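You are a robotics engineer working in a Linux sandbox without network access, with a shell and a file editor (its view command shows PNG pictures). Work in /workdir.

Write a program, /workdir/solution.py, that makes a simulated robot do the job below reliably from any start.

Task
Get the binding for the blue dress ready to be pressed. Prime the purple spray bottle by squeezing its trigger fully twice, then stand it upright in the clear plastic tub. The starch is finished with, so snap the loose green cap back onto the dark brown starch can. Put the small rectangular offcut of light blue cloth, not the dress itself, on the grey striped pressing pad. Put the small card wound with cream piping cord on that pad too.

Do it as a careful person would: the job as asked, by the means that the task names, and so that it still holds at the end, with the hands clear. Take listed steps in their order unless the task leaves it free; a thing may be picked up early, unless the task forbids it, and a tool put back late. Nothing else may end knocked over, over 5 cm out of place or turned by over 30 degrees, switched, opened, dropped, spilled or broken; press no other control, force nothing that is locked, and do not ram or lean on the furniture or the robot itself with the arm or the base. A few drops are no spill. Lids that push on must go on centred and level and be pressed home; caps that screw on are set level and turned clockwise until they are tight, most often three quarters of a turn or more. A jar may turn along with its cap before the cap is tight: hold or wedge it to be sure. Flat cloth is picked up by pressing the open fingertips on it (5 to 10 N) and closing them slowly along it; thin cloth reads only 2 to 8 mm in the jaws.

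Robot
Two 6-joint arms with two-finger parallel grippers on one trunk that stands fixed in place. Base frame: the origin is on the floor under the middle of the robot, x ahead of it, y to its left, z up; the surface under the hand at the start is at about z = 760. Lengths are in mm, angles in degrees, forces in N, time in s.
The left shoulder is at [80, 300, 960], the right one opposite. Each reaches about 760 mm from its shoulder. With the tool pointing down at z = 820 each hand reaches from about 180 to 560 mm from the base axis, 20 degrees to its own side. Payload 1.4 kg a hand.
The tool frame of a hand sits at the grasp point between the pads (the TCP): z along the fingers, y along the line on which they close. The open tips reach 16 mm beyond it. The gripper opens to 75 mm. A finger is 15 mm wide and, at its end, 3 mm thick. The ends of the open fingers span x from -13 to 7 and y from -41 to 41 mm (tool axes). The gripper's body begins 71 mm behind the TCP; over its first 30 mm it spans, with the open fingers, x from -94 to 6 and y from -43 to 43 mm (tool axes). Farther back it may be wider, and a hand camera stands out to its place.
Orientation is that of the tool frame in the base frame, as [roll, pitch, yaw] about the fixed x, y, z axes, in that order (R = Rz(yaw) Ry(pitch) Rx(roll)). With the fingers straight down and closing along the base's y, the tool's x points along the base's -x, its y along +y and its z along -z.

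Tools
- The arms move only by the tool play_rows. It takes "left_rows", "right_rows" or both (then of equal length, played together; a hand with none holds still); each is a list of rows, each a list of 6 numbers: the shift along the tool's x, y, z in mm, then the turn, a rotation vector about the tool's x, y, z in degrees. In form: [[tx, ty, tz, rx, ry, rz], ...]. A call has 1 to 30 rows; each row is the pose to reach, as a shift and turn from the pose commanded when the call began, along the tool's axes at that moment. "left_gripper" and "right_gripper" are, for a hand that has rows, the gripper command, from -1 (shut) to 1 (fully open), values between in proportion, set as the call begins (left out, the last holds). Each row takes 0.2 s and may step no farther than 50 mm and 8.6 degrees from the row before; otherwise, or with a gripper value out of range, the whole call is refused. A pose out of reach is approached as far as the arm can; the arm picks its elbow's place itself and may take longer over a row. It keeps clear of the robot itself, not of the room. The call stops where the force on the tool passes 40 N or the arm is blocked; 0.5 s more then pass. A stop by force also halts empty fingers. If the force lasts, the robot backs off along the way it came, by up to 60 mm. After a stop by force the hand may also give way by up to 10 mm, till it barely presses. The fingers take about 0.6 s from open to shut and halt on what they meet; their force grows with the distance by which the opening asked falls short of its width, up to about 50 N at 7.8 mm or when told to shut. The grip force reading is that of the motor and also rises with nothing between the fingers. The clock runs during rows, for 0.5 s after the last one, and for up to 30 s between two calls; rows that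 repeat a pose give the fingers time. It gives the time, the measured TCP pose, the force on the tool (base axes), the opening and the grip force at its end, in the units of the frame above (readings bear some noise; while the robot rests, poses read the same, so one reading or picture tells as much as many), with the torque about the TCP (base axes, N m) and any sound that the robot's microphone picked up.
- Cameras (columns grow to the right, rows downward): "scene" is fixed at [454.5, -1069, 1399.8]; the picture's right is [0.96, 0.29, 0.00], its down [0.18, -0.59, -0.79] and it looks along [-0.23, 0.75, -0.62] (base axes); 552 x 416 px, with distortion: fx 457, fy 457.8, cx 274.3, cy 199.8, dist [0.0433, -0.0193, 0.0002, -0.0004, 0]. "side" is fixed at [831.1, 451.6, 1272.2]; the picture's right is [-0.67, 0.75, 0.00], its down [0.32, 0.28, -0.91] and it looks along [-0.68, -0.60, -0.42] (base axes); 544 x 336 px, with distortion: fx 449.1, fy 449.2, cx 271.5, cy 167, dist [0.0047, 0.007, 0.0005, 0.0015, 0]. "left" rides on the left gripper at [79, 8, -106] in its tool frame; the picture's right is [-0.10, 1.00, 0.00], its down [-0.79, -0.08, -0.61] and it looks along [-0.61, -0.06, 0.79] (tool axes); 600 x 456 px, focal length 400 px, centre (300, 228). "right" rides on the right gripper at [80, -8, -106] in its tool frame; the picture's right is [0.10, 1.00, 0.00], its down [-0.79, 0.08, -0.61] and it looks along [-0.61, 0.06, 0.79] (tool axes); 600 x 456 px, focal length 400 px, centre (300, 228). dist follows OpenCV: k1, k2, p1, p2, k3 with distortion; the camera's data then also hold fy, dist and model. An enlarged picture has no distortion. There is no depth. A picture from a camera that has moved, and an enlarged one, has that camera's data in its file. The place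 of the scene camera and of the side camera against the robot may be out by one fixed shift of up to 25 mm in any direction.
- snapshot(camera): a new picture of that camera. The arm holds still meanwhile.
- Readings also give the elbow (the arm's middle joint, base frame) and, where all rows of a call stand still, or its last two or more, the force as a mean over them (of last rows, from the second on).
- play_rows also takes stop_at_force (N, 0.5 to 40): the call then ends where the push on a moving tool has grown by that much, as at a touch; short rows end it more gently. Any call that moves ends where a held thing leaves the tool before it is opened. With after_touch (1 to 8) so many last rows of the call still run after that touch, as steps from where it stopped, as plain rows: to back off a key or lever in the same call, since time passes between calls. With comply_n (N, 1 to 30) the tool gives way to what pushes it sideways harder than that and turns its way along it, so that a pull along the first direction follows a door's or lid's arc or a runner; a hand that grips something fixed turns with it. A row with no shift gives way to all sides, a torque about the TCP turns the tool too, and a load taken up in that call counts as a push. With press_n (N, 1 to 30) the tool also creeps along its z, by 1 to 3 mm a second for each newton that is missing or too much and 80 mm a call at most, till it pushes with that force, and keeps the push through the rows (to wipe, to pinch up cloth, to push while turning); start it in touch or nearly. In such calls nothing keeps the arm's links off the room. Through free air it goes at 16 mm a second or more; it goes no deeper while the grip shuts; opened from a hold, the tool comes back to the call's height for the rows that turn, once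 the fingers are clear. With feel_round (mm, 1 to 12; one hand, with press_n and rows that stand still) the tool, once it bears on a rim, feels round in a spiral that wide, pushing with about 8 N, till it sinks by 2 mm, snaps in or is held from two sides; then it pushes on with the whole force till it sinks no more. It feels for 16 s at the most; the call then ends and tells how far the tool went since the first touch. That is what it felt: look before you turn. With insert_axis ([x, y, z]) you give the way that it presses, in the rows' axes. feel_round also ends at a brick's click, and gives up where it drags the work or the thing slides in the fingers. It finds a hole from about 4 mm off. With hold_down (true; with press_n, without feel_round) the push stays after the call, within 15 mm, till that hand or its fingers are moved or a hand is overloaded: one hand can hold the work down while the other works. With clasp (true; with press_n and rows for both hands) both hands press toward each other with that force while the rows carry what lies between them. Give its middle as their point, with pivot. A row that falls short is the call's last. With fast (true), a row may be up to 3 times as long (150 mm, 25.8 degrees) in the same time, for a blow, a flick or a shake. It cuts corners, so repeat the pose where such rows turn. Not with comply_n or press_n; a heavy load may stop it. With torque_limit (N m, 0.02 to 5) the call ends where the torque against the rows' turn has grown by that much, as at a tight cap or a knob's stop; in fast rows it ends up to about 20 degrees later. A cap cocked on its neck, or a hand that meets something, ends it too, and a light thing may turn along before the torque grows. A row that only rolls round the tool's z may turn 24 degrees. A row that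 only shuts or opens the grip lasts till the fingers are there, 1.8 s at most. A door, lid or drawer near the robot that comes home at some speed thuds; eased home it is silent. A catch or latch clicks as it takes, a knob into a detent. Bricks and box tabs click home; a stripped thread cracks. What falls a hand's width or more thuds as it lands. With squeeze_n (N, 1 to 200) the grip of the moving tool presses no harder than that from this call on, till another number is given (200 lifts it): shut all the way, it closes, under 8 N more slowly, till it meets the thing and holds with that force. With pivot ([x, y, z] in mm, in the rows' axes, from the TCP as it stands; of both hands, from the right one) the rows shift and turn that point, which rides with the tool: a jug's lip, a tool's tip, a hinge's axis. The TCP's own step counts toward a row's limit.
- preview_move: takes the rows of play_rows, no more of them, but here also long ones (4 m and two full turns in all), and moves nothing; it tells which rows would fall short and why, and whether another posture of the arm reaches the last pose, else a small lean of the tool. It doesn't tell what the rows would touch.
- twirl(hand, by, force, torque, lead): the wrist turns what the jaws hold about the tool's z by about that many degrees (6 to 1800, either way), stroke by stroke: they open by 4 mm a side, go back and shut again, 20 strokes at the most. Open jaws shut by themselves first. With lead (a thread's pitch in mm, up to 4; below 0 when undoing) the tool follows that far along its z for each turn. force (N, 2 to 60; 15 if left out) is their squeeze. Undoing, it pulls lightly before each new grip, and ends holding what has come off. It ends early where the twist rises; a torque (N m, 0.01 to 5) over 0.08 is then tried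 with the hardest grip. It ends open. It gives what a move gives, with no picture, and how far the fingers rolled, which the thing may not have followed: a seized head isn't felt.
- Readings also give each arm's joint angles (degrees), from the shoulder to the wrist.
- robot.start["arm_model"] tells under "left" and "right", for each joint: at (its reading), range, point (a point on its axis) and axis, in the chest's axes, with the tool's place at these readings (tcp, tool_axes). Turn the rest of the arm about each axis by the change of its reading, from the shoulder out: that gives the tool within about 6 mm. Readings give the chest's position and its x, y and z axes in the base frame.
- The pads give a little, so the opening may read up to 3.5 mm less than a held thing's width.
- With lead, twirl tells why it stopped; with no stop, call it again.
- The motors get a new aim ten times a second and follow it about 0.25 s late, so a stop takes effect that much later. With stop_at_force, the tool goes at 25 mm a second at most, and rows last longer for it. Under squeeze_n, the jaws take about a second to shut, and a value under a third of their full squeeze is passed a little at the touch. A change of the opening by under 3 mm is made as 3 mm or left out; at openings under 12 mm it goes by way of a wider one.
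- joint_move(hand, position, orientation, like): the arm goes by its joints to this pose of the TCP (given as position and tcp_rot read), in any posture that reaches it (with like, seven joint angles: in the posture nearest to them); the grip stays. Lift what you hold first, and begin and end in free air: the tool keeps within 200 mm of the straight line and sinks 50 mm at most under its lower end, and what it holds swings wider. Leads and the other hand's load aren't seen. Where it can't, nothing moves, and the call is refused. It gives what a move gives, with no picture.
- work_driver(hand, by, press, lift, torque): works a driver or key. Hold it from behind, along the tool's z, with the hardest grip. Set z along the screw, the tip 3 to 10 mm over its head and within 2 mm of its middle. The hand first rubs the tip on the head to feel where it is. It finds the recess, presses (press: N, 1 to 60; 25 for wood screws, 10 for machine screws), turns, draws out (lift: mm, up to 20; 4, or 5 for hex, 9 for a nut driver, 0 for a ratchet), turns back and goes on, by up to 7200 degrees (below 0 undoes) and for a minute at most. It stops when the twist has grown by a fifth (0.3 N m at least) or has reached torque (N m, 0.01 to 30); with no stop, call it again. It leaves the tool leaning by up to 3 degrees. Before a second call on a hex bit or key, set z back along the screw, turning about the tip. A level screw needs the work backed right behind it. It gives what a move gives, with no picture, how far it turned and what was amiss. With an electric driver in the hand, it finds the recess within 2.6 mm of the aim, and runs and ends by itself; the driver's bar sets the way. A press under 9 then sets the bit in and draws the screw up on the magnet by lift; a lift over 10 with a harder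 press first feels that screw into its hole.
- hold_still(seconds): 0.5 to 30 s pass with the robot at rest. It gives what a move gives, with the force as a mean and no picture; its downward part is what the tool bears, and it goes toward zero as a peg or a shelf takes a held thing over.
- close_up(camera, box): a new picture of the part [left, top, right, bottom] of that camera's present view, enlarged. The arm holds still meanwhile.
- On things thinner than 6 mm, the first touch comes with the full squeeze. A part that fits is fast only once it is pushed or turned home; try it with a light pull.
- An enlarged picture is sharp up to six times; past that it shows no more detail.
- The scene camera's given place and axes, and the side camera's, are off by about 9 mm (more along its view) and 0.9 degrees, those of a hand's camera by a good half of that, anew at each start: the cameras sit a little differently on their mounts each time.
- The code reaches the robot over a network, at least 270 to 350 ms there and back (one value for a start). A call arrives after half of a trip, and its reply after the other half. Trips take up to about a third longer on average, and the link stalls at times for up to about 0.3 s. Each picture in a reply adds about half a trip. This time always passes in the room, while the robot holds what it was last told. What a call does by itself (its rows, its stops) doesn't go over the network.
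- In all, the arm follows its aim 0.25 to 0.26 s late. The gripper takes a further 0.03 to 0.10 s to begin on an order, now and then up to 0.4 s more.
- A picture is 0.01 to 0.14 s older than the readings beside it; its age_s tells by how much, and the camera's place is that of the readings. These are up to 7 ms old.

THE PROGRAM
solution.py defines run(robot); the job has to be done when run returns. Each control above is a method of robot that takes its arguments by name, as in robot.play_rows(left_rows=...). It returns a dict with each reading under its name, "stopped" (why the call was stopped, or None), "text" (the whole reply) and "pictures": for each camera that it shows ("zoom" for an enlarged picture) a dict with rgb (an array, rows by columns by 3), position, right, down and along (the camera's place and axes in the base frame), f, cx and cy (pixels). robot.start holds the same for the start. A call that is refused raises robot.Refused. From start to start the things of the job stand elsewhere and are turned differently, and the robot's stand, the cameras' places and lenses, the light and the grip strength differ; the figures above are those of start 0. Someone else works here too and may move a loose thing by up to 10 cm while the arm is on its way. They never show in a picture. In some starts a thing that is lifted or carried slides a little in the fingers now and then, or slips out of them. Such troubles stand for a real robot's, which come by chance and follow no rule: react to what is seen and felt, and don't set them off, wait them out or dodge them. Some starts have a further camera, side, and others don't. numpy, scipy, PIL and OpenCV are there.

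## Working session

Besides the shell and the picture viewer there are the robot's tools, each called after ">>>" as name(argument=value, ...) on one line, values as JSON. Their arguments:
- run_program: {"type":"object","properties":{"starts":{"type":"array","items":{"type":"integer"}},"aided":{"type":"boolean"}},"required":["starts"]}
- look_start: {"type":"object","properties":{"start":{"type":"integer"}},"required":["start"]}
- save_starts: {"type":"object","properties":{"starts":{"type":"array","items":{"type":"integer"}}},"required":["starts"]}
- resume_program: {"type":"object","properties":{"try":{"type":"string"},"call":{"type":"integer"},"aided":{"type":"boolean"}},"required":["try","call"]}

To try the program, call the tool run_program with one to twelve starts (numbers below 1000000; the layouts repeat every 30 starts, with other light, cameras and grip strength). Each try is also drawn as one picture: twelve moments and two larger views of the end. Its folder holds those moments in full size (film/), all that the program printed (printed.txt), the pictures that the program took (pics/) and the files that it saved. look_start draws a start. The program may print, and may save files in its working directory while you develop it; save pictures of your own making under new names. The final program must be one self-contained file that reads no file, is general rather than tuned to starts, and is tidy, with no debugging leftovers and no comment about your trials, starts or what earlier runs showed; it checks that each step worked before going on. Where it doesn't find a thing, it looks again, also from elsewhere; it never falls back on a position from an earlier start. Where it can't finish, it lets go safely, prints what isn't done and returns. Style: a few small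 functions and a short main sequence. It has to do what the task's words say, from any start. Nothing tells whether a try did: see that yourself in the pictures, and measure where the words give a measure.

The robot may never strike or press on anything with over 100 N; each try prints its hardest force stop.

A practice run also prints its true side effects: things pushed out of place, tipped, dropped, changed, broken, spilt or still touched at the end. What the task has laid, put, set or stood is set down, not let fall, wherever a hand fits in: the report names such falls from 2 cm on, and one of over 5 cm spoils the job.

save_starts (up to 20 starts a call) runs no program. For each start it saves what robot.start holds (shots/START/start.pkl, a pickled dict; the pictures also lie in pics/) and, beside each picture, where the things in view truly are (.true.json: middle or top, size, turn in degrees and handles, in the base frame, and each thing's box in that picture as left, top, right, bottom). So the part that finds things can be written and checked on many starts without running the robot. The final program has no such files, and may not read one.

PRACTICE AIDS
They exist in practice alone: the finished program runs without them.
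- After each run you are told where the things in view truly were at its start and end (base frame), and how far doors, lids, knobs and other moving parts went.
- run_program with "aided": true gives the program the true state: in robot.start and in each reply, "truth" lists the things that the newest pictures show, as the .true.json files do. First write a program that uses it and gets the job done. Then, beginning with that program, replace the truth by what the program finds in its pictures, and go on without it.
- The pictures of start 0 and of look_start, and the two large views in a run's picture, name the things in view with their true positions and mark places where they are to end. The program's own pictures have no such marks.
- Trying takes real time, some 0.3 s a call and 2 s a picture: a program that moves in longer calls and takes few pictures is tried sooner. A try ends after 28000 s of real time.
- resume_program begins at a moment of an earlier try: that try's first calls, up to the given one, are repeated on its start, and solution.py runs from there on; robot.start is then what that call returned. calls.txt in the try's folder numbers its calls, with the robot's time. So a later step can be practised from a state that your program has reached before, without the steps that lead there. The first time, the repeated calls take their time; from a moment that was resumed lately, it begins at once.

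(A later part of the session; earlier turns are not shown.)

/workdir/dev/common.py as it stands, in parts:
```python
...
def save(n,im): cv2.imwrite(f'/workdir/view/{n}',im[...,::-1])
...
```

>>> run_program(starts=[256,257,258,259,260,261,262,263,264,265,266,267])

```text
start 256: the program ran to its end; ended at 432 s after 186 calls; force stops 0; side effects: none; picture: runs/044_start256/film.png
truly, at the start (base frame, mm): small spray bottle middle [455.0, 171.0, 861.0], turned 0.0 degrees; small spray bottle trigger middle [425.0, 171.0, 918.0], turned to -0.0 degrees (shut 0.0, open 20.0); notions tub top [410.0, 280.0, 764.0], turned -4.0 degrees; starch can middle [438.0, 59.0, 823.0], turned 177.0 degrees; blue offcut middle [605.0, -54.0, 761.0], its own corners [[518.0, -114.0, 761.0], [685.0, -109.0, 767.0], [691.0, -4.0, 760.0], [524.0, -7.0, 760.0]], 100% lying open; pressing pad top [483.0, -260.0, 781.0], turned 0.0 degrees; card of piping cord middle [339.0, -22.0, 775.0], turned 175.0 degrees; spray button middle [438.0, 59.0, 891.0], slid to -0.0 (shut 0.0, open 2.0); starch can cap middle [340.0, 140.0, 777.0], turned -90.0 degrees; notions tub middle [410.0, 280.0, 785.0], turned 0.0 degrees; pressing pad middle [483.0, -260.0, 772.0], turned 0.0 degrees; marker pen middle [350.0, 600.0, 769.0], turned -90.0 degrees
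truly, at the end (base frame, mm): small spray bottle middle [404.0, 277.0, 865.0], turned -1.0 degrees; small spray bottle trigger middle [374.0, 277.0, 921.0], turned to -0.0 degrees (shut 0.0, open 20.0); notions tub top [410.0, 280.0, 763.0], turned -4.0 degrees; starch can middle [437.0, 59.0, 823.0], turned 177.0 degrees; blue offcut middle [520.0, -249.0, 786.0], its own corners [[442.0, -284.0, 782.0], [593.0, -294.0, 782.0], [595.0, -190.0, 780.0], [472.0, -240.0, 781.0]], 84% lying open; pressing pad top [483.0, -260.0, 781.0], turned 0.0 degrees; card of piping cord middle [377.0, -187.0, 794.0], turned 172.0 degrees; notions tub middle [410.0, 280.0, 785.0], turned 0.0 degrees; starch can cap middle [437.0, 59.0, 884.0], turned -149.0 degrees; pressing pad middle [483.0, -260.0, 772.0], turned 0.0 degrees; marker pen middle [350.0, 600.0, 769.0], turned -90.0 degrees
truly, parts that move: small spray bottle trigger turns from 0 (shut) to 20 (open) degrees: -0 at the start, -0 to 20 on the way, -0 at the end; spray button slides from 0 (shut) to 2 (open) mm: -0 at the start, -0 to -0 on the way, -0 at the end; bobbin cover slides from 0 (shut) to 38 (open) mm: 0 at the start, 0 to 0 on the way, 0 at the end; middle desk pedestal drawer slides from 0 (shut) to 455 (open) mm: 0 at the start, 0 to 0 on the way, 0 at the end; start button slides from 0 (shut) to 2 (open) mm: -0 at the start, -0 to -0 on the way, -0 at the end; reverse lever slides from 0 (shut) to 12 (open) mm: -0 at the start, -0 to -0 on the way, -0 at the end; stitch pattern dial turns from 0 (shut) to 90 (open) degrees: 0 at the start, 0 to 0 on the way, 0 at the end; stitch length dial turns from 0 (shut) to 180 (open) degrees: 0 at the start, 0 to 0 on the way, 0 at the end
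All done.

start 257: the program ran to its end; ended at 437 s after 197 calls; force stops 0; side effects: none; picture: runs/044_start257/film.png
truly, at the start (base frame, mm): small spray bottle middle [478.0, 163.0, 861.0], turned -10.0 degrees; small spray bottle trigger middle [448.0, 169.0, 918.0], turned to -0.0 degrees (shut 0.0, open 20.0); notions tub top [460.0, 280.0, 764.0], turned -4.0 degrees; starch can middle [449.0, 59.0, 823.0], turned 50.0 degrees; blue offcut middle [655.0, -54.0, 761.0], its own corners [[568.0, -114.0, 761.0], [735.0, -109.0, 767.0], [741.0, -4.0, 760.0], [574.0, -7.0, 760.0]], 100% lying open; pressing pad top [533.0, -260.0, 781.0], turned 0.0 degrees; card of piping cord middle [527.0, -36.0, 775.0], turned -14.0 degrees; spray button middle [449.0, 59.0, 891.0], slid to -0.0 (shut 0.0, open 2.0); starch can cap middle [390.0, 140.0, 777.0], turned -90.0 degrees; notions tub middle [460.0, 280.0, 785.0], turned 0.0 degrees; pressing pad middle [533.0, -260.0, 772.0], turned 0.0 degrees; marker pen middle [400.0, 600.0, 769.0], turned -90.0 degrees
truly, at the end (base frame, mm): small spray bottle middle [454.0, 277.0, 865.0], turned 1.0 degrees; small spray bottle trigger middle [424.0, 277.0, 921.0], turned to -0.0 degrees (shut 0.0, open 20.0); notions tub top [460.0, 280.0, 763.0], turned -4.0 degrees; starch can middle [449.0, 59.0, 823.0], turned 50.0 degrees; blue offcut middle [573.0, -251.0, 787.0], its own corners [[496.0, -292.0, 782.0], [622.0, -279.0, 782.0], [648.0, -202.0, 780.0], [538.0, -258.0, 788.0]], 80% lying open; pressing pad top [533.0, -260.0, 781.0], turned 0.0 degrees; card of piping cord middle [456.0, -298.0, 797.0], turned -13.0 degrees; notions tub middle [460.0, 280.0, 785.0], turned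 0.0 degrees; spray button middle [449.0, 59.0, 891.0], slid to -0.0 (shut 0.0, open 2.0); starch can cap middle [449.0, 59.0, 884.0], turned -75.0 degrees; pressing pad middle [533.0, -260.0, 772.0], turned 0.0 degrees
truly, parts that move: small spray bottle trigger turns from 0 (shut) to 20 (open) degrees: -0 at the start, -0 to 20 on the way, -0 at the end; spray button slides from 0 (shut) to 2 (open) mm: -0 at the start, -0 to -0 on the way, -0 at the end; bobbin cover slides from 0 (shut) to 38 (open) mm: 0 at the start, 0 to 0 on the way, 0 at the end; start button slides from 0 (shut) to 2 (open) mm: -0 at the start, -0 to -0 on the way, -0 at the end; reverse lever slides from 0 (shut) to 12 (open) mm: -0 at the start, -0 to -0 on the way, -0 at the end; stitch pattern dial turns from 0 (shut) to 90 (open) degrees: 0 at the start, 0 to 0 on the way, 0 at the end; stitch length dial turns from 0 (shut) to 180 (open) degrees: 0 at the start, 0 to 0 on the way, 0 at the end
All done.

start 258: the program ran to its end; ended at 453 s after 199 calls; force stops 0; side effects: none; picture: runs/044_start258/film.png
truly, at the start (base frame, mm): small spray bottle middle [533.0, 96.0, 861.0], turned 50.0 degrees; small spray bottle trigger middle [514.0, 73.0, 918.0], turned to -0.0 degrees (shut 0.0, open 20.0); notions tub top [460.0, 230.0, 764.0], turned -4.0 degrees; starch can middle [374.0, -1.0, 823.0], turned -66.0 degrees; blue offcut middle [655.0, -104.0, 761.0], its own corners [[568.0, -164.0, 761.0], [735.0, -159.0, 767.0], [741.0, -54.0, 760.0], [574.0, -57.0, 760.0]], 100% lying open; pressing pad top [533.0, -310.0, 781.0], turned 0.0 degrees; card of piping cord middle [492.0, -108.0, 775.0], turned 20.0 degrees; spray button middle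 [374.0, -1.0, 891.0], slid to -0.0 (shut 0.0, open 2.0); marker pen middle [400.0, 550.0, 769.0], turned -90.0 degrees; starch can cap middle [390.0, 90.0, 777.0], turned -90.0 degrees; pressing pad middle [533.0, -310.0, 772.0], turned 0.0 degrees; notions tub middle [460.0, 230.0, 785.0], turned 0.0 degrees
truly, at the end (base frame, mm): small spray bottle middle [451.0, 226.0, 865.0], turned 0.0 degrees; small spray bottle trigger middle [421.0, 226.0, 921.0], turned to -0.0 degrees (shut 0.0, open 20.0); notions tub top [460.0, 230.0, 763.0], turned -4.0 degrees; starch can middle [375.0, 0.0, 823.0], turned -67.0 degrees; blue offcut middle [575.0, -301.0, 787.0], its own corners [[505.0, -313.0, 782.0], [637.0, -347.0, 782.0], [663.0, -267.0, 781.0], [532.0, -289.0, 783.0]], 79% lying open; pressing pad top [533.0, -310.0, 781.0], turned 0.0 degrees; card of piping cord middle [457.0, -236.0, 794.0], turned 20.0 degrees; spray button middle [375.0, 0.0, 891.0], slid to -0.0 (shut 0.0, open 2.0); starch can cap middle [375.0, 0.0, 884.0], turned -134.0 degrees; notions tub middle [460.0, 230.0, 785.0], turned 0.0 degrees; marker pen middle [400.0, 550.0, 769.0], turned -90.0 degrees; pressing pad middle [533.0, -310.0, 772.0], turned 0.0 degrees
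truly, parts that move: small spray bottle trigger turns from 0 (shut) to 20 (open) degrees: -0 at the start, -0 to 20 on the way, -0 at the end; spray button slides from 0 (shut) to 2 (open) mm: -0 at the start, -0 to -0 on the way, -0 at the end; bobbin cover slides from 0 (shut) to 38 (open) mm: 0 at the start, 0 to 0 on the way, 0 at the end; start button slides from 0 (shut) to 2 (open) mm: -0 at the start, -0 to -0 on the way, -0 at the end; stitch pattern dial turns from 0 (shut) to 90 (open) degrees: 0 at the start, 0 to 0 on the way, 0 at the end; stitch length dial turns from 0 (shut) to 180 (open) degrees: 0 at the start, 0 to 0 on the way, 0 at the end; reverse lever slides from 0 (shut) to 12 (open) mm: -0 at the start, -0 to -0 on the way, -0 at the end
All done.

start 259: the program ran to its end; ended at 401 s after 180 calls; force stops 0; side effects: none; picture: runs/044_start259/film.png
truly, at the start (base frame, mm): small spray bottle middle [481.0, 66.0, 861.0], turned -11.0 degrees; small spray bottle trigger middle [452.0, 71.0, 918.0], turned to -0.0 degrees (shut 0.0, open 20.0); notions tub top [410.0, 180.0, 764.0], turned -4.0 degrees; starch can middle [320.0, -58.0, 823.0], turned 25.0 degrees; blue offcut middle [605.0, -154.0, 761.0], its own corners [[518.0, -214.0, 761.0], [685.0, -209.0, 767.0], [691.0, -104.0, 760.0], [524.0, -107.0, 760.0]], 100% lying open; pressing pad top [483.0, -360.0, 781.0], turned 0.0 degrees; card of piping cord middle [451.0, -99.0, 775.0], turned 0.0 degrees; spray button middle [320.0, -58.0, 891.0], slid to -0.0 (shut 0.0, open 2.0); starch can cap middle [340.0, 40.0, 777.0], turned -90.0 degrees; notions tub middle [410.0, 180.0, 785.0], turned 0.0 degrees; pressing pad middle [483.0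, -360.0, 772.0], turned 0.0 degrees; marker pen middle [350.0, 500.0, 769.0], turned -90.0 degrees
truly, at the end (base frame, mm): small spray bottle middle [400.0, 176.0, 865.0], turned 0.0 degrees; small spray bottle trigger middle [370.0, 176.0, 921.0], turned to -0.0 degrees (shut 0.0, open 20.0); notions tub top [410.0, 180.0, 763.0], turned -4.0 degrees; starch can middle [320.0, -58.0, 823.0], turned 25.0 degrees; blue offcut middle [518.0, -340.0, 787.0], its own corners [[446.0, -338.0, 781.0], [588.0, -377.0, 792.0], [588.0, -283.0, 785.0], [478.0, -345.0, 782.0]], 62% lying open; pressing pad top [483.0, -360.0, 781.0], turned 0.0 degrees; card of piping cord middle [407.0, -286.0, 794.0], turned 2.0 degrees; spray button middle [320.0, -58.0, 891.0], slid to -0.0 (shut 0.0, open 2.0); starch can cap middle [320.0, -58.0, 884.0], turned -119.0 degrees; notions tub middle [410.0, 180.0, 785.0], turned 0.0 degrees; marker pen middle [350.0, 500.0, 769.0], turned -90.0 degrees; pressing pad middle [483.0, -360.0, 772.0], turned 0.0 degrees
truly, parts that move: small spray bottle trigger turns from 0 (shut) to 20 (open) degrees: -0 at the start, -0 to 20 on the way, -0 at the end; spray button slides from 0 (shut) to 2 (open) mm: -0 at the start, -0 to -0 on the way, -0 at the end; bobbin cover slides from 0 (shut) to 38 (open) mm: 0 at the start, 0 to 0 on the way, 0 at the end; reverse lever slides from 0 (shut) to 12 (open) mm: -0 at the start, -0 to -0 on the way, -0 at the end; stitch pattern dial turns from 0 (shut) to 90 (open) degrees: 0 at the start, 0 to 0 on the way, 0 at the end; stitch length dial turns from 0 (shut) to 180 (open) degrees: 0 at the start, 0 to 0 on the way, 0 at the end
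All done.

start 260: the program ran to its end; ended at 435 s after 194 calls; force stops 0; side effects: none; picture: runs/044_start260/film.png
truly, at the start (base frame, mm): small spray bottle middle [495.0, 55.0, 861.0], turned 99.0 degrees; small spray bottle trigger middle [499.0, 25.0, 918.0], turned to -0.0 degrees (shut 0.0, open 20.0); notions tub top [460.0, 280.0, 764.0], turned -4.0 degrees; starch can middle [415.0, 44.0, 823.0], turned 71.0 degrees; blue offcut middle [655.0, -54.0, 761.0], its own corners [[568.0, -114.0, 761.0], [735.0, -109.0, 767.0], [741.0, -4.0, 760.0], [574.0, -7.0, 760.0]], 100% lying open; pressing pad top [533.0, -260.0, 781.0], turned 0.0 degrees; card of piping cord middle [422.0, -61.0, 775.0], turned 91.0 degrees; spray button middle [415.0, 44.0, 891.0], slid to -0.0 (shut 0.0, open 2.0); starch can cap middle [390.0, 140.0, 777.0], turned -90.0 degrees; notions tub middle [460.0, 280.0, 785.0], turned 0.0 degrees; pressing pad middle [533.0, -260.0, 772.0], turned 0.0 degrees
truly, at the end (base frame, mm): small spray bottle middle [469.0, 275.0, 865.0], turned -180.0 degrees; small spray bottle trigger middle [499.0, 275.0, 921.0], turned to -0.0 degrees (shut 0.0, open 20.0); notions tub top [460.0, 280.0, 763.0], turned -4.0 degrees; starch can middle [415.0, 46.0, 823.0], turned 71.0 degrees; blue offcut middle [572.0, -252.0, 788.0], its own corners [[509.0, -277.0, 782.0], [642.0, -303.0, 783.0], [643.0, -200.0, 780.0], [527.0, -239.0, 781.0]], 73% lying open; pressing pad top [533.0, -260.0, 782.0], turned 0.0 degrees; card of piping cord middle [426.0, -184.0, 794.0], turned 91.0 degrees; spray button middle [415.0, 46.0, 891.0], slid to -0.0 (shut 0.0, open 2.0); starch can cap middle [415.0, 46.0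, 884.0], turned -75.0 degrees; notions tub middle [460.0, 280.0, 785.0], turned 0.0 degrees; pressing pad middle [533.0, -260.0, 773.0], turned 0.0 degrees
truly, parts that move: small spray bottle trigger turns from 0 (shut) to 20 (open) degrees: -0 at the start, -0 to 20 on the way, -0 at the end; spray button slides from 0 (shut) to 2 (open) mm: -0 at the start, -0 to -0 on the way, -0 at the end; top desk pedestal drawer slides from 0 (shut) to 455 (open) mm: 0 at the start, 0 to 0 on the way, 0 at the end; bobbin cover slides from 0 (shut) to 38 (open) mm: 0 at the start, 0 to 0 on the way, 0 at the end; start button slides from 0 (shut) to 2 (open) mm: -0 at the start, -0 to -0 on the way, -0 at the end; middle desk pedestal drawer slides from 0 (shut) to 455 (open) mm: 0 at the start, 0 to 0 on the way, 0 at the end; reverse lever slides from 0 (shut) to 12 (open) mm: -0 at the start, -0 to -0 on the way, -0 at the end; stitch pattern dial turns from 0 (shut) to 90 (open) degrees: 0 at the start, 0 to 0 on the way, 0 at the end
All done.

start 261: the program ran to its end; ended at 408 s after 198 calls; force stops 0; side effects: none; picture: runs/044_start261/film.png
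truly, at the start (base frame, mm): small spray bottle middle [467.0, 72.0, 861.0], turned 23.0 degrees; small spray bottle trigger middle [440.0, 61.0, 918.0], turned to -0.0 degrees (shut 0.0, open 20.0); notions tub top [410.0, 180.0, 764.0], turned -4.0 degrees; starch can middle [453.0, -63.0, 823.0], turned 145.0 degrees; blue offcut middle [605.0, -154.0, 761.0], its own corners [[518.0, -214.0, 761.0], [685.0, -209.0, 767.0], [691.0, -104.0, 760.0], [524.0, -107.0, 760.0]], 100% lying open; pressing pad top [483.0, -360.0, 781.0], turned 0.0 degrees; card of piping cord middle [341.0, -81.0, 775.0], turned 125.0 degrees; spray button middle [453.0, -63.0, 891.0], slid to -0.0 (shut 0.0, open 2.0); marker pen middle [350.0, 500.0, 769.0], turned -90.0 degrees; starch can cap middle [340.0, 40.0, 777.0], turned -90.0 degrees; purple clip jaw middle [350.0, 698.0, 772.0], turned to -0.0 degrees (shut 0.0, open 32.0); fabric clip middle [350.0, 697.0, 764.0], turned -90.0 degrees; pressing pad middle [483.0, -360.0, 772.0], turned 0.0 degrees; notions tub middle [410.0, 180.0, 785.0], turned 0.0 degrees
truly, at the end (base frame, mm): small spray bottle middle [403.0, 176.0, 865.0], turned 0.0 degrees; small spray bottle trigger middle [373.0, 176.0, 921.0], turned to -0.0 degrees (shut 0.0, open 20.0); notions tub top [410.0, 180.0, 763.0], turned -4.0 degrees; starch can middle [453.0, -63.0, 823.0], turned 145.0 degrees; blue offcut middle [521.0, -348.0, 785.0], its own corners [[442.0, -370.0, 782.0], [596.0, -399.0, 783.0], [600.0, -294.0, 780.0], [468.0, -330.0, 781.0]], 83% lying open; pressing pad top [483.0, -360.0, 781.0], turned 0.0 degrees; card of piping cord middle [374.0, -287.0, 794.0], turned 95.0 degrees; notions tub middle [410.0, 180.0, 785.0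], turned 0.0 degrees; marker pen middle [350.0, 500.0, 769.0], turned -90.0 degrees; spray button middle [453.0, -63.0, 891.0], slid to -0.0 (shut 0.0, open 2.0); starch can cap middle [453.0, -63.0, 884.0], turned -124.0 degrees; pressing pad middle [483.0, -360.0, 772.0], turned 0.0 degrees
truly, parts that move: small spray bottle trigger turns from 0 (shut) to 20 (open) degrees: -0 at the start, -0 to 20 on the way, -0 at the end; spray button slides from 0 (shut) to 2 (open) mm: -0 at the start, -0 to -0 on the way, -0 at the end; purple clip jaw turns from 0 (shut) to 32 (open) degrees: -0 at the start, -0 to -0 on the way, -0 at the end; top desk pedestal drawer slides from 0 (shut) to 455 (open) mm: 0 at the start, 0 to 0 on the way, 0 at the end; bobbin cover slides from 0 (shut) to 38 (open) mm: 0 at the start, 0 to 0 on the way, 0 at the end; start button slides from 0 (shut) to 2 (open) mm: -0 at the start, -0 to -0 on the way, -0 at the end; stitch pattern dial turns from 0 (shut) to 90 (open) degrees: 0 at the start, 0 to 0 on the way, 0 at the end; stitch length dial turns from 0 (shut) to 180 (open) degrees: 0 at the start, 0 to 0 on the way, 0 at the end
All done.

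start 262: the program ran to its end; ended at 453 s after 204 calls; force stops 0; side effects: none; picture: runs/044_start262/film.png
truly, at the start (base frame, mm): small spray bottle middle [457.0, 151.0, 861.0], turned 135.0 degrees; small spray bottle trigger middle [478.0, 130.0, 918.0], turned to -0.0 degrees (shut 0.0, open 20.0); notions tub top [410.0, 280.0, 764.0], turned -4.0 degrees; starch can middle [379.0, 3.0, 823.0], turned -95.0 degrees; blue offcut middle [605.0, -54.0, 761.0], its own corners [[518.0, -113.0, 761.0], [685.0, -109.0, 767.0], [691.0, -4.0, 760.0], [524.0, -7.0, 760.0]], 100% lying open; pressing pad top [483.0, -260.0, 781.0], turned 0.0 degrees; card of piping cord middle [461.0, -30.0, 775.0], turned 97.0 degrees; spray button middle [379.0, 3.0, 891.0], slid to -0.0 (shut 0.0, open 2.0); marker pen middle [350.0, 600.0, 769.0], turned -90.0 degrees; starch can cap middle [340.0, 140.0, 777.0], turned -90.0 degrees; notions tub middle [410.0, 280.0, 785.0], turned 0.0 degrees; pressing pad middle [483.0, -260.0, 772.0], turned 0.0 degrees
truly, at the end (base frame, mm): small spray bottle middle [421.0, 281.0, 865.0], turned -180.0 degrees; small spray bottle trigger middle [451.0, 281.0, 921.0], turned to -0.0 degrees (shut 0.0, open 20.0); notions tub top [410.0, 280.0, 763.0], turned -4.0 degrees; starch can middle [379.0, 3.0, 823.0], turned -96.0 degrees; blue offcut middle [522.0, -257.0, 787.0], its own corners [[451.0, -293.0, 792.0], [596.0, -279.0, 782.0], [606.0, -238.0, 790.0], [474.0, -221.0, 781.0]], 57% lying open; pressing pad top [483.0, -260.0, 781.0], turned 0.0 degrees; card of piping cord middle [413.0, -185.0, 794.0], turned 96.0 degrees; notions tub middle [410.0, 280.0, 785.0], turned 0.0 degrees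; starch can cap middle [379.0, 3.0, 884.0], turned -91.0 degrees; pressing pad middle [483.0, -260.0, 772.0], turned 0.0 degrees; marker pen middle [350.0, 600.0, 769.0], turned -90.0 degrees
truly, parts that move: small spray bottle trigger turns from 0 (shut) to 20 (open) degrees: -0 at the start, -0 to 20 on the way, -0 at the end; spray button slides from 0 (shut) to 2 (open) mm: -0 at the start, -0 to -0 on the way, -0 at the end; top desk pedestal drawer slides from 0 (shut) to 455 (open) mm: 0 at the start, 0 to 0 on the way, 0 at the end; bobbin cover slides from 0 (shut) to 38 (open) mm: 0 at the start, 0 to 0 on the way, 0 at the end; middle desk pedestal drawer slides from 0 (shut) to 455 (open) mm: 0 at the start, 0 to 0 on the way, 0 at the end; start button slides from 0 (shut) to 2 (open) mm: -0 at the start, -0 to -0 on the way, -0 at the end; reverse lever slides from 0 (shut) to 12 (open) mm: -0 at the start, -0 to -0 on the way, -0 at the end; stitch pattern dial turns from 0 (shut) to 90 (open) degrees: 0 at the start, 0 to 0 on the way, 0 at the end
All done.

start 263: the program ran to its end; ended at 445 s after 202 calls; force stops 0; side effects: none; picture: runs/044_start263/film.png
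truly, at the start (base frame, mm): small spray bottle middle [460.0, 84.0, 861.0], turned -89.0 degrees; small spray bottle trigger middle [459.0, 114.0, 918.0], turned to -0.0 degrees (shut 0.0, open 20.0); notions tub top [360.0, 230.0, 764.0], turned -4.0 degrees; starch can middle [364.0, 22.0, 823.0], turned 105.0 degrees; blue offcut middle [556.0, -104.0, 761.0], its own corners [[468.0, -163.0, 761.0], [636.0, -159.0, 766.0], [642.0, -54.0, 760.0], [475.0, -56.0, 760.0]], 100% lying open; pressing pad top [433.0, -310.0, 781.0], turned 0.0 degrees; card of piping cord middle [438.0, -114.0, 775.0], turned -168.0 degrees; spray button middle [364.0, 22.0, 891.0], slid to -0.0 (shut 0.0, open 2.0); starch can cap middle [290.0, 90.0, 777.0], turned -90.0 degrees; notions tub middle [360.0, 230.0, 785.0], turned 0.0 degrees; pressing pad middle [433.0, -310.0, 772.0], turned 0.0 degrees
truly, at the end (base frame, mm): small spray bottle middle [353.0, 225.0, 865.0], turned -1.0 degrees; small spray bottle trigger middle [323.0, 226.0, 921.0], turned to -0.0 degrees (shut 0.0, open 20.0); starch can middle [364.0, 22.0, 823.0], turned 105.0 degrees; blue offcut middle [441.0, -304.0, 791.0], its own corners [[370.0, -326.0, 782.0], [512.0, -351.0, 783.0], [511.0, -260.0, 781.0], [391.0, -261.0, 790.0]], 62% lying open; pressing pad top [433.0, -310.0, 781.0], turned 0.0 degrees; card of piping cord middle [317.0, -240.0, 794.0], turned -138.0 degrees; notions tub middle [360.0, 230.0, 785.0], turned 0.0 degrees; spray button middle [364.0, 22.0, 891.0], slid to -0.0 (shut 0.0, open 2.0); starch can cap middle [364.0, 22.0, 884.0], turned -120.0 degrees; pressing pad middle [433.0, -310.0, 772.0], turned 0.0 degrees; marker pen middle [300.0, 550.0, 769.0], turned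 -90.0 degrees
truly, parts that move: small spray bottle trigger turns from 0 (shut) to 20 (open) degrees: -0 at the start, -0 to 20 on the way, -0 at the end; spray button slides from 0 (shut) to 2 (open) mm: -0 at the start, -0 to -0 on the way, -0 at the end; bobbin cover slides from 0 (shut) to 38 (open) mm: 0 at the start, 0 to 0 on the way, 0 at the end; stitch length dial turns from 0 (shut) to 180 (open) degrees: 0 at the start, 0 to 0 on the way, 0 at the end
All done.

start 264: the program ran to its end; ended at 496 s after 225 calls; force stops 0; side effects: none; picture: runs/044_start264/film.png
truly, at the start (base frame, mm): small spray bottle middle [481.0, 104.0, 861.0], turned -43.0 degrees; small spray bottle trigger middle [460.0, 125.0, 918.0], turned to -0.0 degrees (shut 0.0, open 20.0); notions tub top [410.0, 280.0, 764.0], turned -4.0 degrees; starch can middle [461.0, 1.0, 823.0], turned -1.0 degrees; blue offcut middle [605.0, -54.0, 761.0], its own corners [[518.0, -113.0, 761.0], [685.0, -109.0, 767.0], [691.0, -4.0, 760.0], [524.0, -7.0, 760.0]], 100% lying open; pressing pad top [483.0, -260.0, 781.0], turned 0.0 degrees; card of piping cord middle [311.0, -29.0, 775.0], turned -110.0 degrees; starch can cap middle [340.0, 140.0, 777.0], turned -90.0 degrees; spray button middle [461.0, 1.0, 891.0], slid to -0.0 (shut 0.0, open 2.0); notions tub middle [410.0, 280.0, 785.0], turned 0.0 degrees; pressing pad middle [483.0, -260.0, 772.0], turned 0.0 degrees
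truly, at the end (base frame, mm): small spray bottle middle [405.0, 277.0, 865.0], turned 0.0 degrees; small spray bottle trigger middle [376.0, 277.0, 921.0], turned to -0.0 degrees (shut 0.0, open 20.0); notions tub top [410.0, 280.0, 763.0], turned -4.0 degrees; starch can middle [461.0, 1.0, 823.0], turned -1.0 degrees; blue offcut middle [505.0, -256.0, 790.0], its own corners [[415.0, -289.0, 788.0], [571.0, -306.0, 789.0], [571.0, -213.0, 781.0], [476.0, -208.0, 781.0]], 68% lying open; pressing pad top [483.0, -260.0, 781.0], turned 0.0 degrees; card of piping cord middle [373.0, -186.0, 794.0], turned -109.0 degrees; notions tub middle [410.0, 280.0, 785.0], turned 0.0 degrees; pressing pad middle [483.0, -260.0, 772.0], turned 0.0 degrees; spray button middle [461.0, 1.0, 891.0], slid to -0.0 (shut 0.0, open 2.0); starch can cap middle [461.0, 1.0, 884.0], turned -121.0 degrees
truly, parts that move: small spray bottle trigger turns from 0 (shut) to 20 (open) degrees: -0 at the start, -0 to 20 on the way, -0 at the end; spray button slides from 0 (shut) to 2 (open) mm: -0 at the start, -0 to -0 on the way, -0 at the end; bobbin cover slides from 0 (shut) to 38 (open) mm: 0 at the start, 0 to 0 on the way, 0 at the end; start button slides from 0 (shut) to 2 (open) mm: -0 at the start, -0 to -0 on the way, -0 at the end; reverse lever slides from 0 (shut) to 12 (open) mm: -0 at the start, -0 to -0 on the way, -0 at the end; presser foot lever turns from 0 (shut) to 20 (open) degrees: 14 at the start, 14 to 14 on the way, 14 at the end; stitch pattern dial turns from 0 (shut) to 90 (open) degrees: 0 at the start, 0 to 0 on the way, 0 at the end; stitch length dial turns from 0 (shut) to 180 (open) degrees: 0 at the start, 0 to 0 on the way, 0 at the end
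Trouble: the bottle slipped out of the fingers.
All done.

start 265: the program ran to its end; ended at 462 s after 214 calls; force stops 0; side effects: none; picture: runs/044_start265/film.png
truly, at the start (base frame, mm): small spray bottle middle [475.0, 49.0, 861.0], turned 86.0 degrees; small spray bottle trigger middle [473.0, 19.0, 918.0], turned to -0.0 degrees (shut 0.0, open 20.0); notions tub top [410.0, 180.0, 764.0], turned -4.0 degrees; starch can middle [387.0, -53.0, 823.0], turned -55.0 degrees; blue offcut middle [602.0, -155.0, 763.0], its own corners [[518.0, -214.0, 773.0], [679.0, -213.0, 764.0], [688.0, -108.0, 760.0], [527.0, -109.0, 781.0]], 100% lying open; pressing pad top [483.0, -360.0, 781.0], turned 0.0 degrees; card of piping cord middle [499.0, -145.0, 775.0], turned 82.0 degrees; spray button middle [387.0, -53.0, 891.0], slid to -0.0 (shut 0.0, open 2.0); marker pen middle [350.0, 500.0, 769.0], turned -90.0 degrees; starch can cap middle [340.0, 40.0, 777.0], turned -90.0 degrees; purple clip jaw middle [350.0, 698.0, 772.0], turned to -0.0 degrees (shut 0.0, open 32.0); fabric clip middle [350.0, 697.0, 764.0], turned -90.0 degrees; pressing pad middle [483.0, -360.0, 772.0], turned 0.0 degrees; notions tub middle [410.0, 180.0, 785.0], turned 0.0 degrees
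truly, at the end (base frame, mm): small spray bottle middle [404.0, 176.0, 865.0], turned -1.0 degrees; small spray bottle trigger middle [374.0, 176.0, 921.0], turned to -0.0 degrees (shut 0.0, open 20.0); starch can middle [387.0, -53.0, 823.0], turned -55.0 degrees; blue offcut middle [500.0, -352.0, 790.0], its own corners [[444.0, -386.0, 783.0], [552.0, -395.0, 791.0], [549.0, -303.0, 784.0], [465.0, -324.0, 781.0]], 56% lying open; pressing pad top [483.0, -360.0, 781.0], turned 0.0 degrees; card of piping cord middle [375.0, -290.0, 794.0], turned 83.0 degrees; spray button middle [387.0, -53.0, 891.0], slid to -0.0 (shut 0.0, open 2.0); starch can cap middle [387.0, -53.0, 884.0], turned -105.0 degrees; notions tub middle [410.0, 180.0, 785.0], turned 0.0 degrees; marker pen middle [350.0, 500.0, 769.0], turned -90.0 degrees; pressing pad middle [483.0, -360.0, 772.0], turned 0.0 degrees
truly, parts that move: small spray bottle trigger turns from 0 (shut) to 20 (open) degrees: -0 at the start, -0 to 20 on the way, -0 at the end; spray button slides from 0 (shut) to 2 (open) mm: -0 at the start, -0 to -0 on the way, -0 at the end; purple clip jaw turns from 0 (shut) to 32 (open) degrees: -0 at the start, -0 to -0 on the way, -0 at the end; bobbin cover slides from 0 (shut) to 38 (open) mm: 0 at the start, 0 to 0 on the way, 0 at the end; start button slides from 0 (shut) to 2 (open) mm: -0 at the start, -0 to -0 on the way, -0 at the end; reverse lever slides from 0 (shut) to 12 (open) mm: -0 at the start, -0 to -0 on the way, -0 at the end; presser foot lever turns from 0 (shut) to 20 (open) degrees: 14.4 at the start, 14.4 to 14.4 on the way, 14.4 at the end
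All done.

start 266: the program ran to its end; ended at 474 s after 201 calls; force stops 0; side effects: none; picture: runs/044_start266/film.png
truly, at the start (base frame, mm): small spray bottle middle [461.0, -63.0, 861.0], turned 114.0 degrees; small spray bottle trigger middle [473.0, -90.0, 918.0], turned to -0.0 degrees (shut 0.0, open 20.0); notions tub top [410.0, 180.0, 764.0], turned -4.0 degrees; starch can middle [303.0, -69.0, 823.0], turned 104.0 degrees; blue offcut middle [605.0, -154.0, 761.0], its own corners [[518.0, -214.0, 761.0], [685.0, -208.0, 767.0], [691.0, -104.0, 760.0], [524.0, -107.0, 760.0]], 100% lying open; pressing pad top [483.0, -360.0, 781.0], turned 0.0 degrees; card of piping cord middle [410.0, -180.0, 775.0], turned -90.0 degrees; spray button middle [303.0, -69.0, 891.0], slid to -0.0 (shut 0.0, open 2.0); starch can cap middle [340.0, 40.0, 777.0], turned -90.0 degrees; notions tub middle [410.0, 180.0, 785.0], turned 0.0 degrees; pressing pad middle [483.0, -360.0, 772.0], turned 0.0 degrees
truly, at the end (base frame, mm): small spray bottle middle [422.0, 173.0, 865.0], turned -179.0 degrees; small spray bottle trigger middle [452.0, 173.0, 921.0], turned to -0.0 degrees (shut 0.0, open 20.0); notions tub top [410.0, 180.0, 763.0], turned -4.0 degrees; starch can middle [303.0, -69.0, 823.0], turned 104.0 degrees; blue offcut middle [518.0, -357.0, 787.0], its own corners [[455.0, -389.0, 782.0], [583.0, -382.0, 783.0], [598.0, -307.0, 781.0], [476.0, -364.0, 788.0]], 74% lying open; pressing pad top [483.0, -360.0, 781.0], turned 0.0 degrees; card of piping cord middle [410.0, -286.0, 794.0], turned -91.0 degrees; starch can cap middle [303.0, -69.0, 884.0], turned -132.0 degrees; notions tub middle [410.0,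 180.0, 785.0], turned 0.0 degrees; marker pen middle [350.0, 500.0, 769.0], turned -90.0 degrees; pressing pad middle [483.0, -360.0, 772.0], turned 0.0 degrees
truly, parts that move: small spray bottle trigger turns from 0 (shut) to 20 (open) degrees: -0 at the start, -0 to 20 on the way, -0 at the end; spray button slides from 0 (shut) to 2 (open) mm: -0 at the start, -0 to -0 on the way, -0 at the end; bobbin cover slides from 0 (shut) to 38 (open) mm: 0 at the start, 0 to 0 on the way, 0 at the end; start button slides from 0 (shut) to 2 (open) mm: -0 at the start, -0 to -0 on the way, -0 at the end; reverse lever slides from 0 (shut) to 12 (open) mm: -0 at the start, -0 to -0 on the way, -0 at the end; stitch pattern dial turns from 0 (shut) to 90 (open) degrees: 0 at the start, 0 to 0 on the way, 0 at the end; stitch length dial turns from 0 (shut) to 180 (open) degrees: 0 at the start, 0 to 0 on the way, 0 at the end; presser foot lever turns from 0 (shut) to 20 (open) degrees: 14.6 at the start, 14.6 to 14.6 on the way, 14.6 at the end
All done.

start 267: the program ran to its end; ended at 454 s after 204 calls; force stops 0; side effects: none; picture: runs/044_start267/film.png
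truly, at the start (base frame, mm): small spray bottle middle [511.0, 36.0, 861.0], turned -5.0 degrees; small spray bottle trigger middle [481.0, 38.0, 918.0], turned to -0.0 degrees (shut 0.0, open 20.0); notions tub top [460.0, 230.0, 764.0], turned -4.0 degrees; starch can middle [394.0, -53.0, 823.0], turned -91.0 degrees; blue offcut middle [655.0, -104.0, 761.0], its own corners [[568.0, -164.0, 761.0], [735.0, -159.0, 767.0], [741.0, -54.0, 760.0], [574.0, -57.0, 760.0]], 100% lying open; pressing pad top [533.0, -310.0, 781.0], turned 0.0 degrees; card of piping cord middle [486.0, -34.0, 775.0], turned 180.0 degrees; spray button middle [394.0, -53.0, 891.0], slid to -0.0 (shut 0.0, open 2.0); starch can cap middle [390.0, 90.0, 777.0], turned -90.0 degrees; notions tub middle [460.0, 230.0, 785.0], turned 0.0 degrees; pressing pad middle [533.0, -310.0, 772.0], turned 0.0 degrees
truly, at the end (base frame, mm): small spray bottle middle [449.0, 227.0, 865.0], turned -1.0 degrees; small spray bottle trigger middle [419.0, 228.0, 921.0], turned to -0.0 degrees (shut 0.0, open 20.0); notions tub top [460.0, 230.0, 763.0], turned -4.0 degrees; starch can middle [395.0, -53.0, 823.0], turned -91.0 degrees; blue offcut middle [567.0, -304.0, 787.0], its own corners [[493.0, -353.0, 783.0], [626.0, -361.0, 789.0], [650.0, -259.0, 781.0], [527.0, -281.0, 781.0]], 78% lying open; pressing pad top [533.0, -310.0, 782.0], turned 0.0 degrees; card of piping cord middle [457.0, -236.0, 795.0], turned -179.0 degrees; spray button middle [395.0, -53.0, 891.0], slid to -0.0 (shut 0.0, open 2.0); starch can cap middle [395.0, -53.0, 884.0], turned -120.0 degrees; notions tub middle [460.0, 230.0, 785.0], turned 0.0 degrees; marker pen middle [400.0, 550.0, 769.0], turned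 -90.0 degrees; pressing pad middle [533.0, -310.0, 773.0], turned 0.0 degrees
truly, parts that move: small spray bottle trigger turns from 0 (shut) to 20 (open) degrees: -0 at the start, -0 to 20 on the way, -0 at the end; spray button slides from 0 (shut) to 2 (open) mm: -0 at the start, -0 to -0 on the way, -0 at the end; bobbin cover slides from 0 (shut) to 38 (open) mm: 0 at the start, 0 to 0 on the way, 0 at the end; start button slides from 0 (shut) to 2 (open) mm: -0 at the start, -0 to -0 on the way, -0 at the end; reverse lever slides from 0 (shut) to 12 (open) mm: -0 at the start, -0 to -0 on the way, -0 at the end; stitch pattern dial turns from 0 (shut) to 90 (open) degrees: 0 at the start, 0 to 0 on the way, 0 at the end; stitch length dial turns from 0 (shut) to 180 (open) degrees: 0 at the start, 0 to 0 on the way, 0 at the end; presser foot lever turns from 0 (shut) to 20 (open) degrees: 14 at the start, 14 to 14 on the way, 14 at the end
All done.
```

```bash
cd /workdir; python - <<'E'
from PIL import Image, ImageDraw
import glob
ds=sorted(glob.glob('runs/044_start*'))
im=Image.new('RGB',(4*400,3*304))
for i,d in enumerate(ds):
    f=sorted(glob.glob(d+'/pics/*.png'))[-1]
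    a=Image.open(f).resize((400,304)); ImageDraw.Draw(a).text((5,5),d[-3:],fill='yellow'); im.paste(a,((i%4)*400,(i//4)*304))
im.save('/tmp/end044.png')
E
```

```text
(no output)
```

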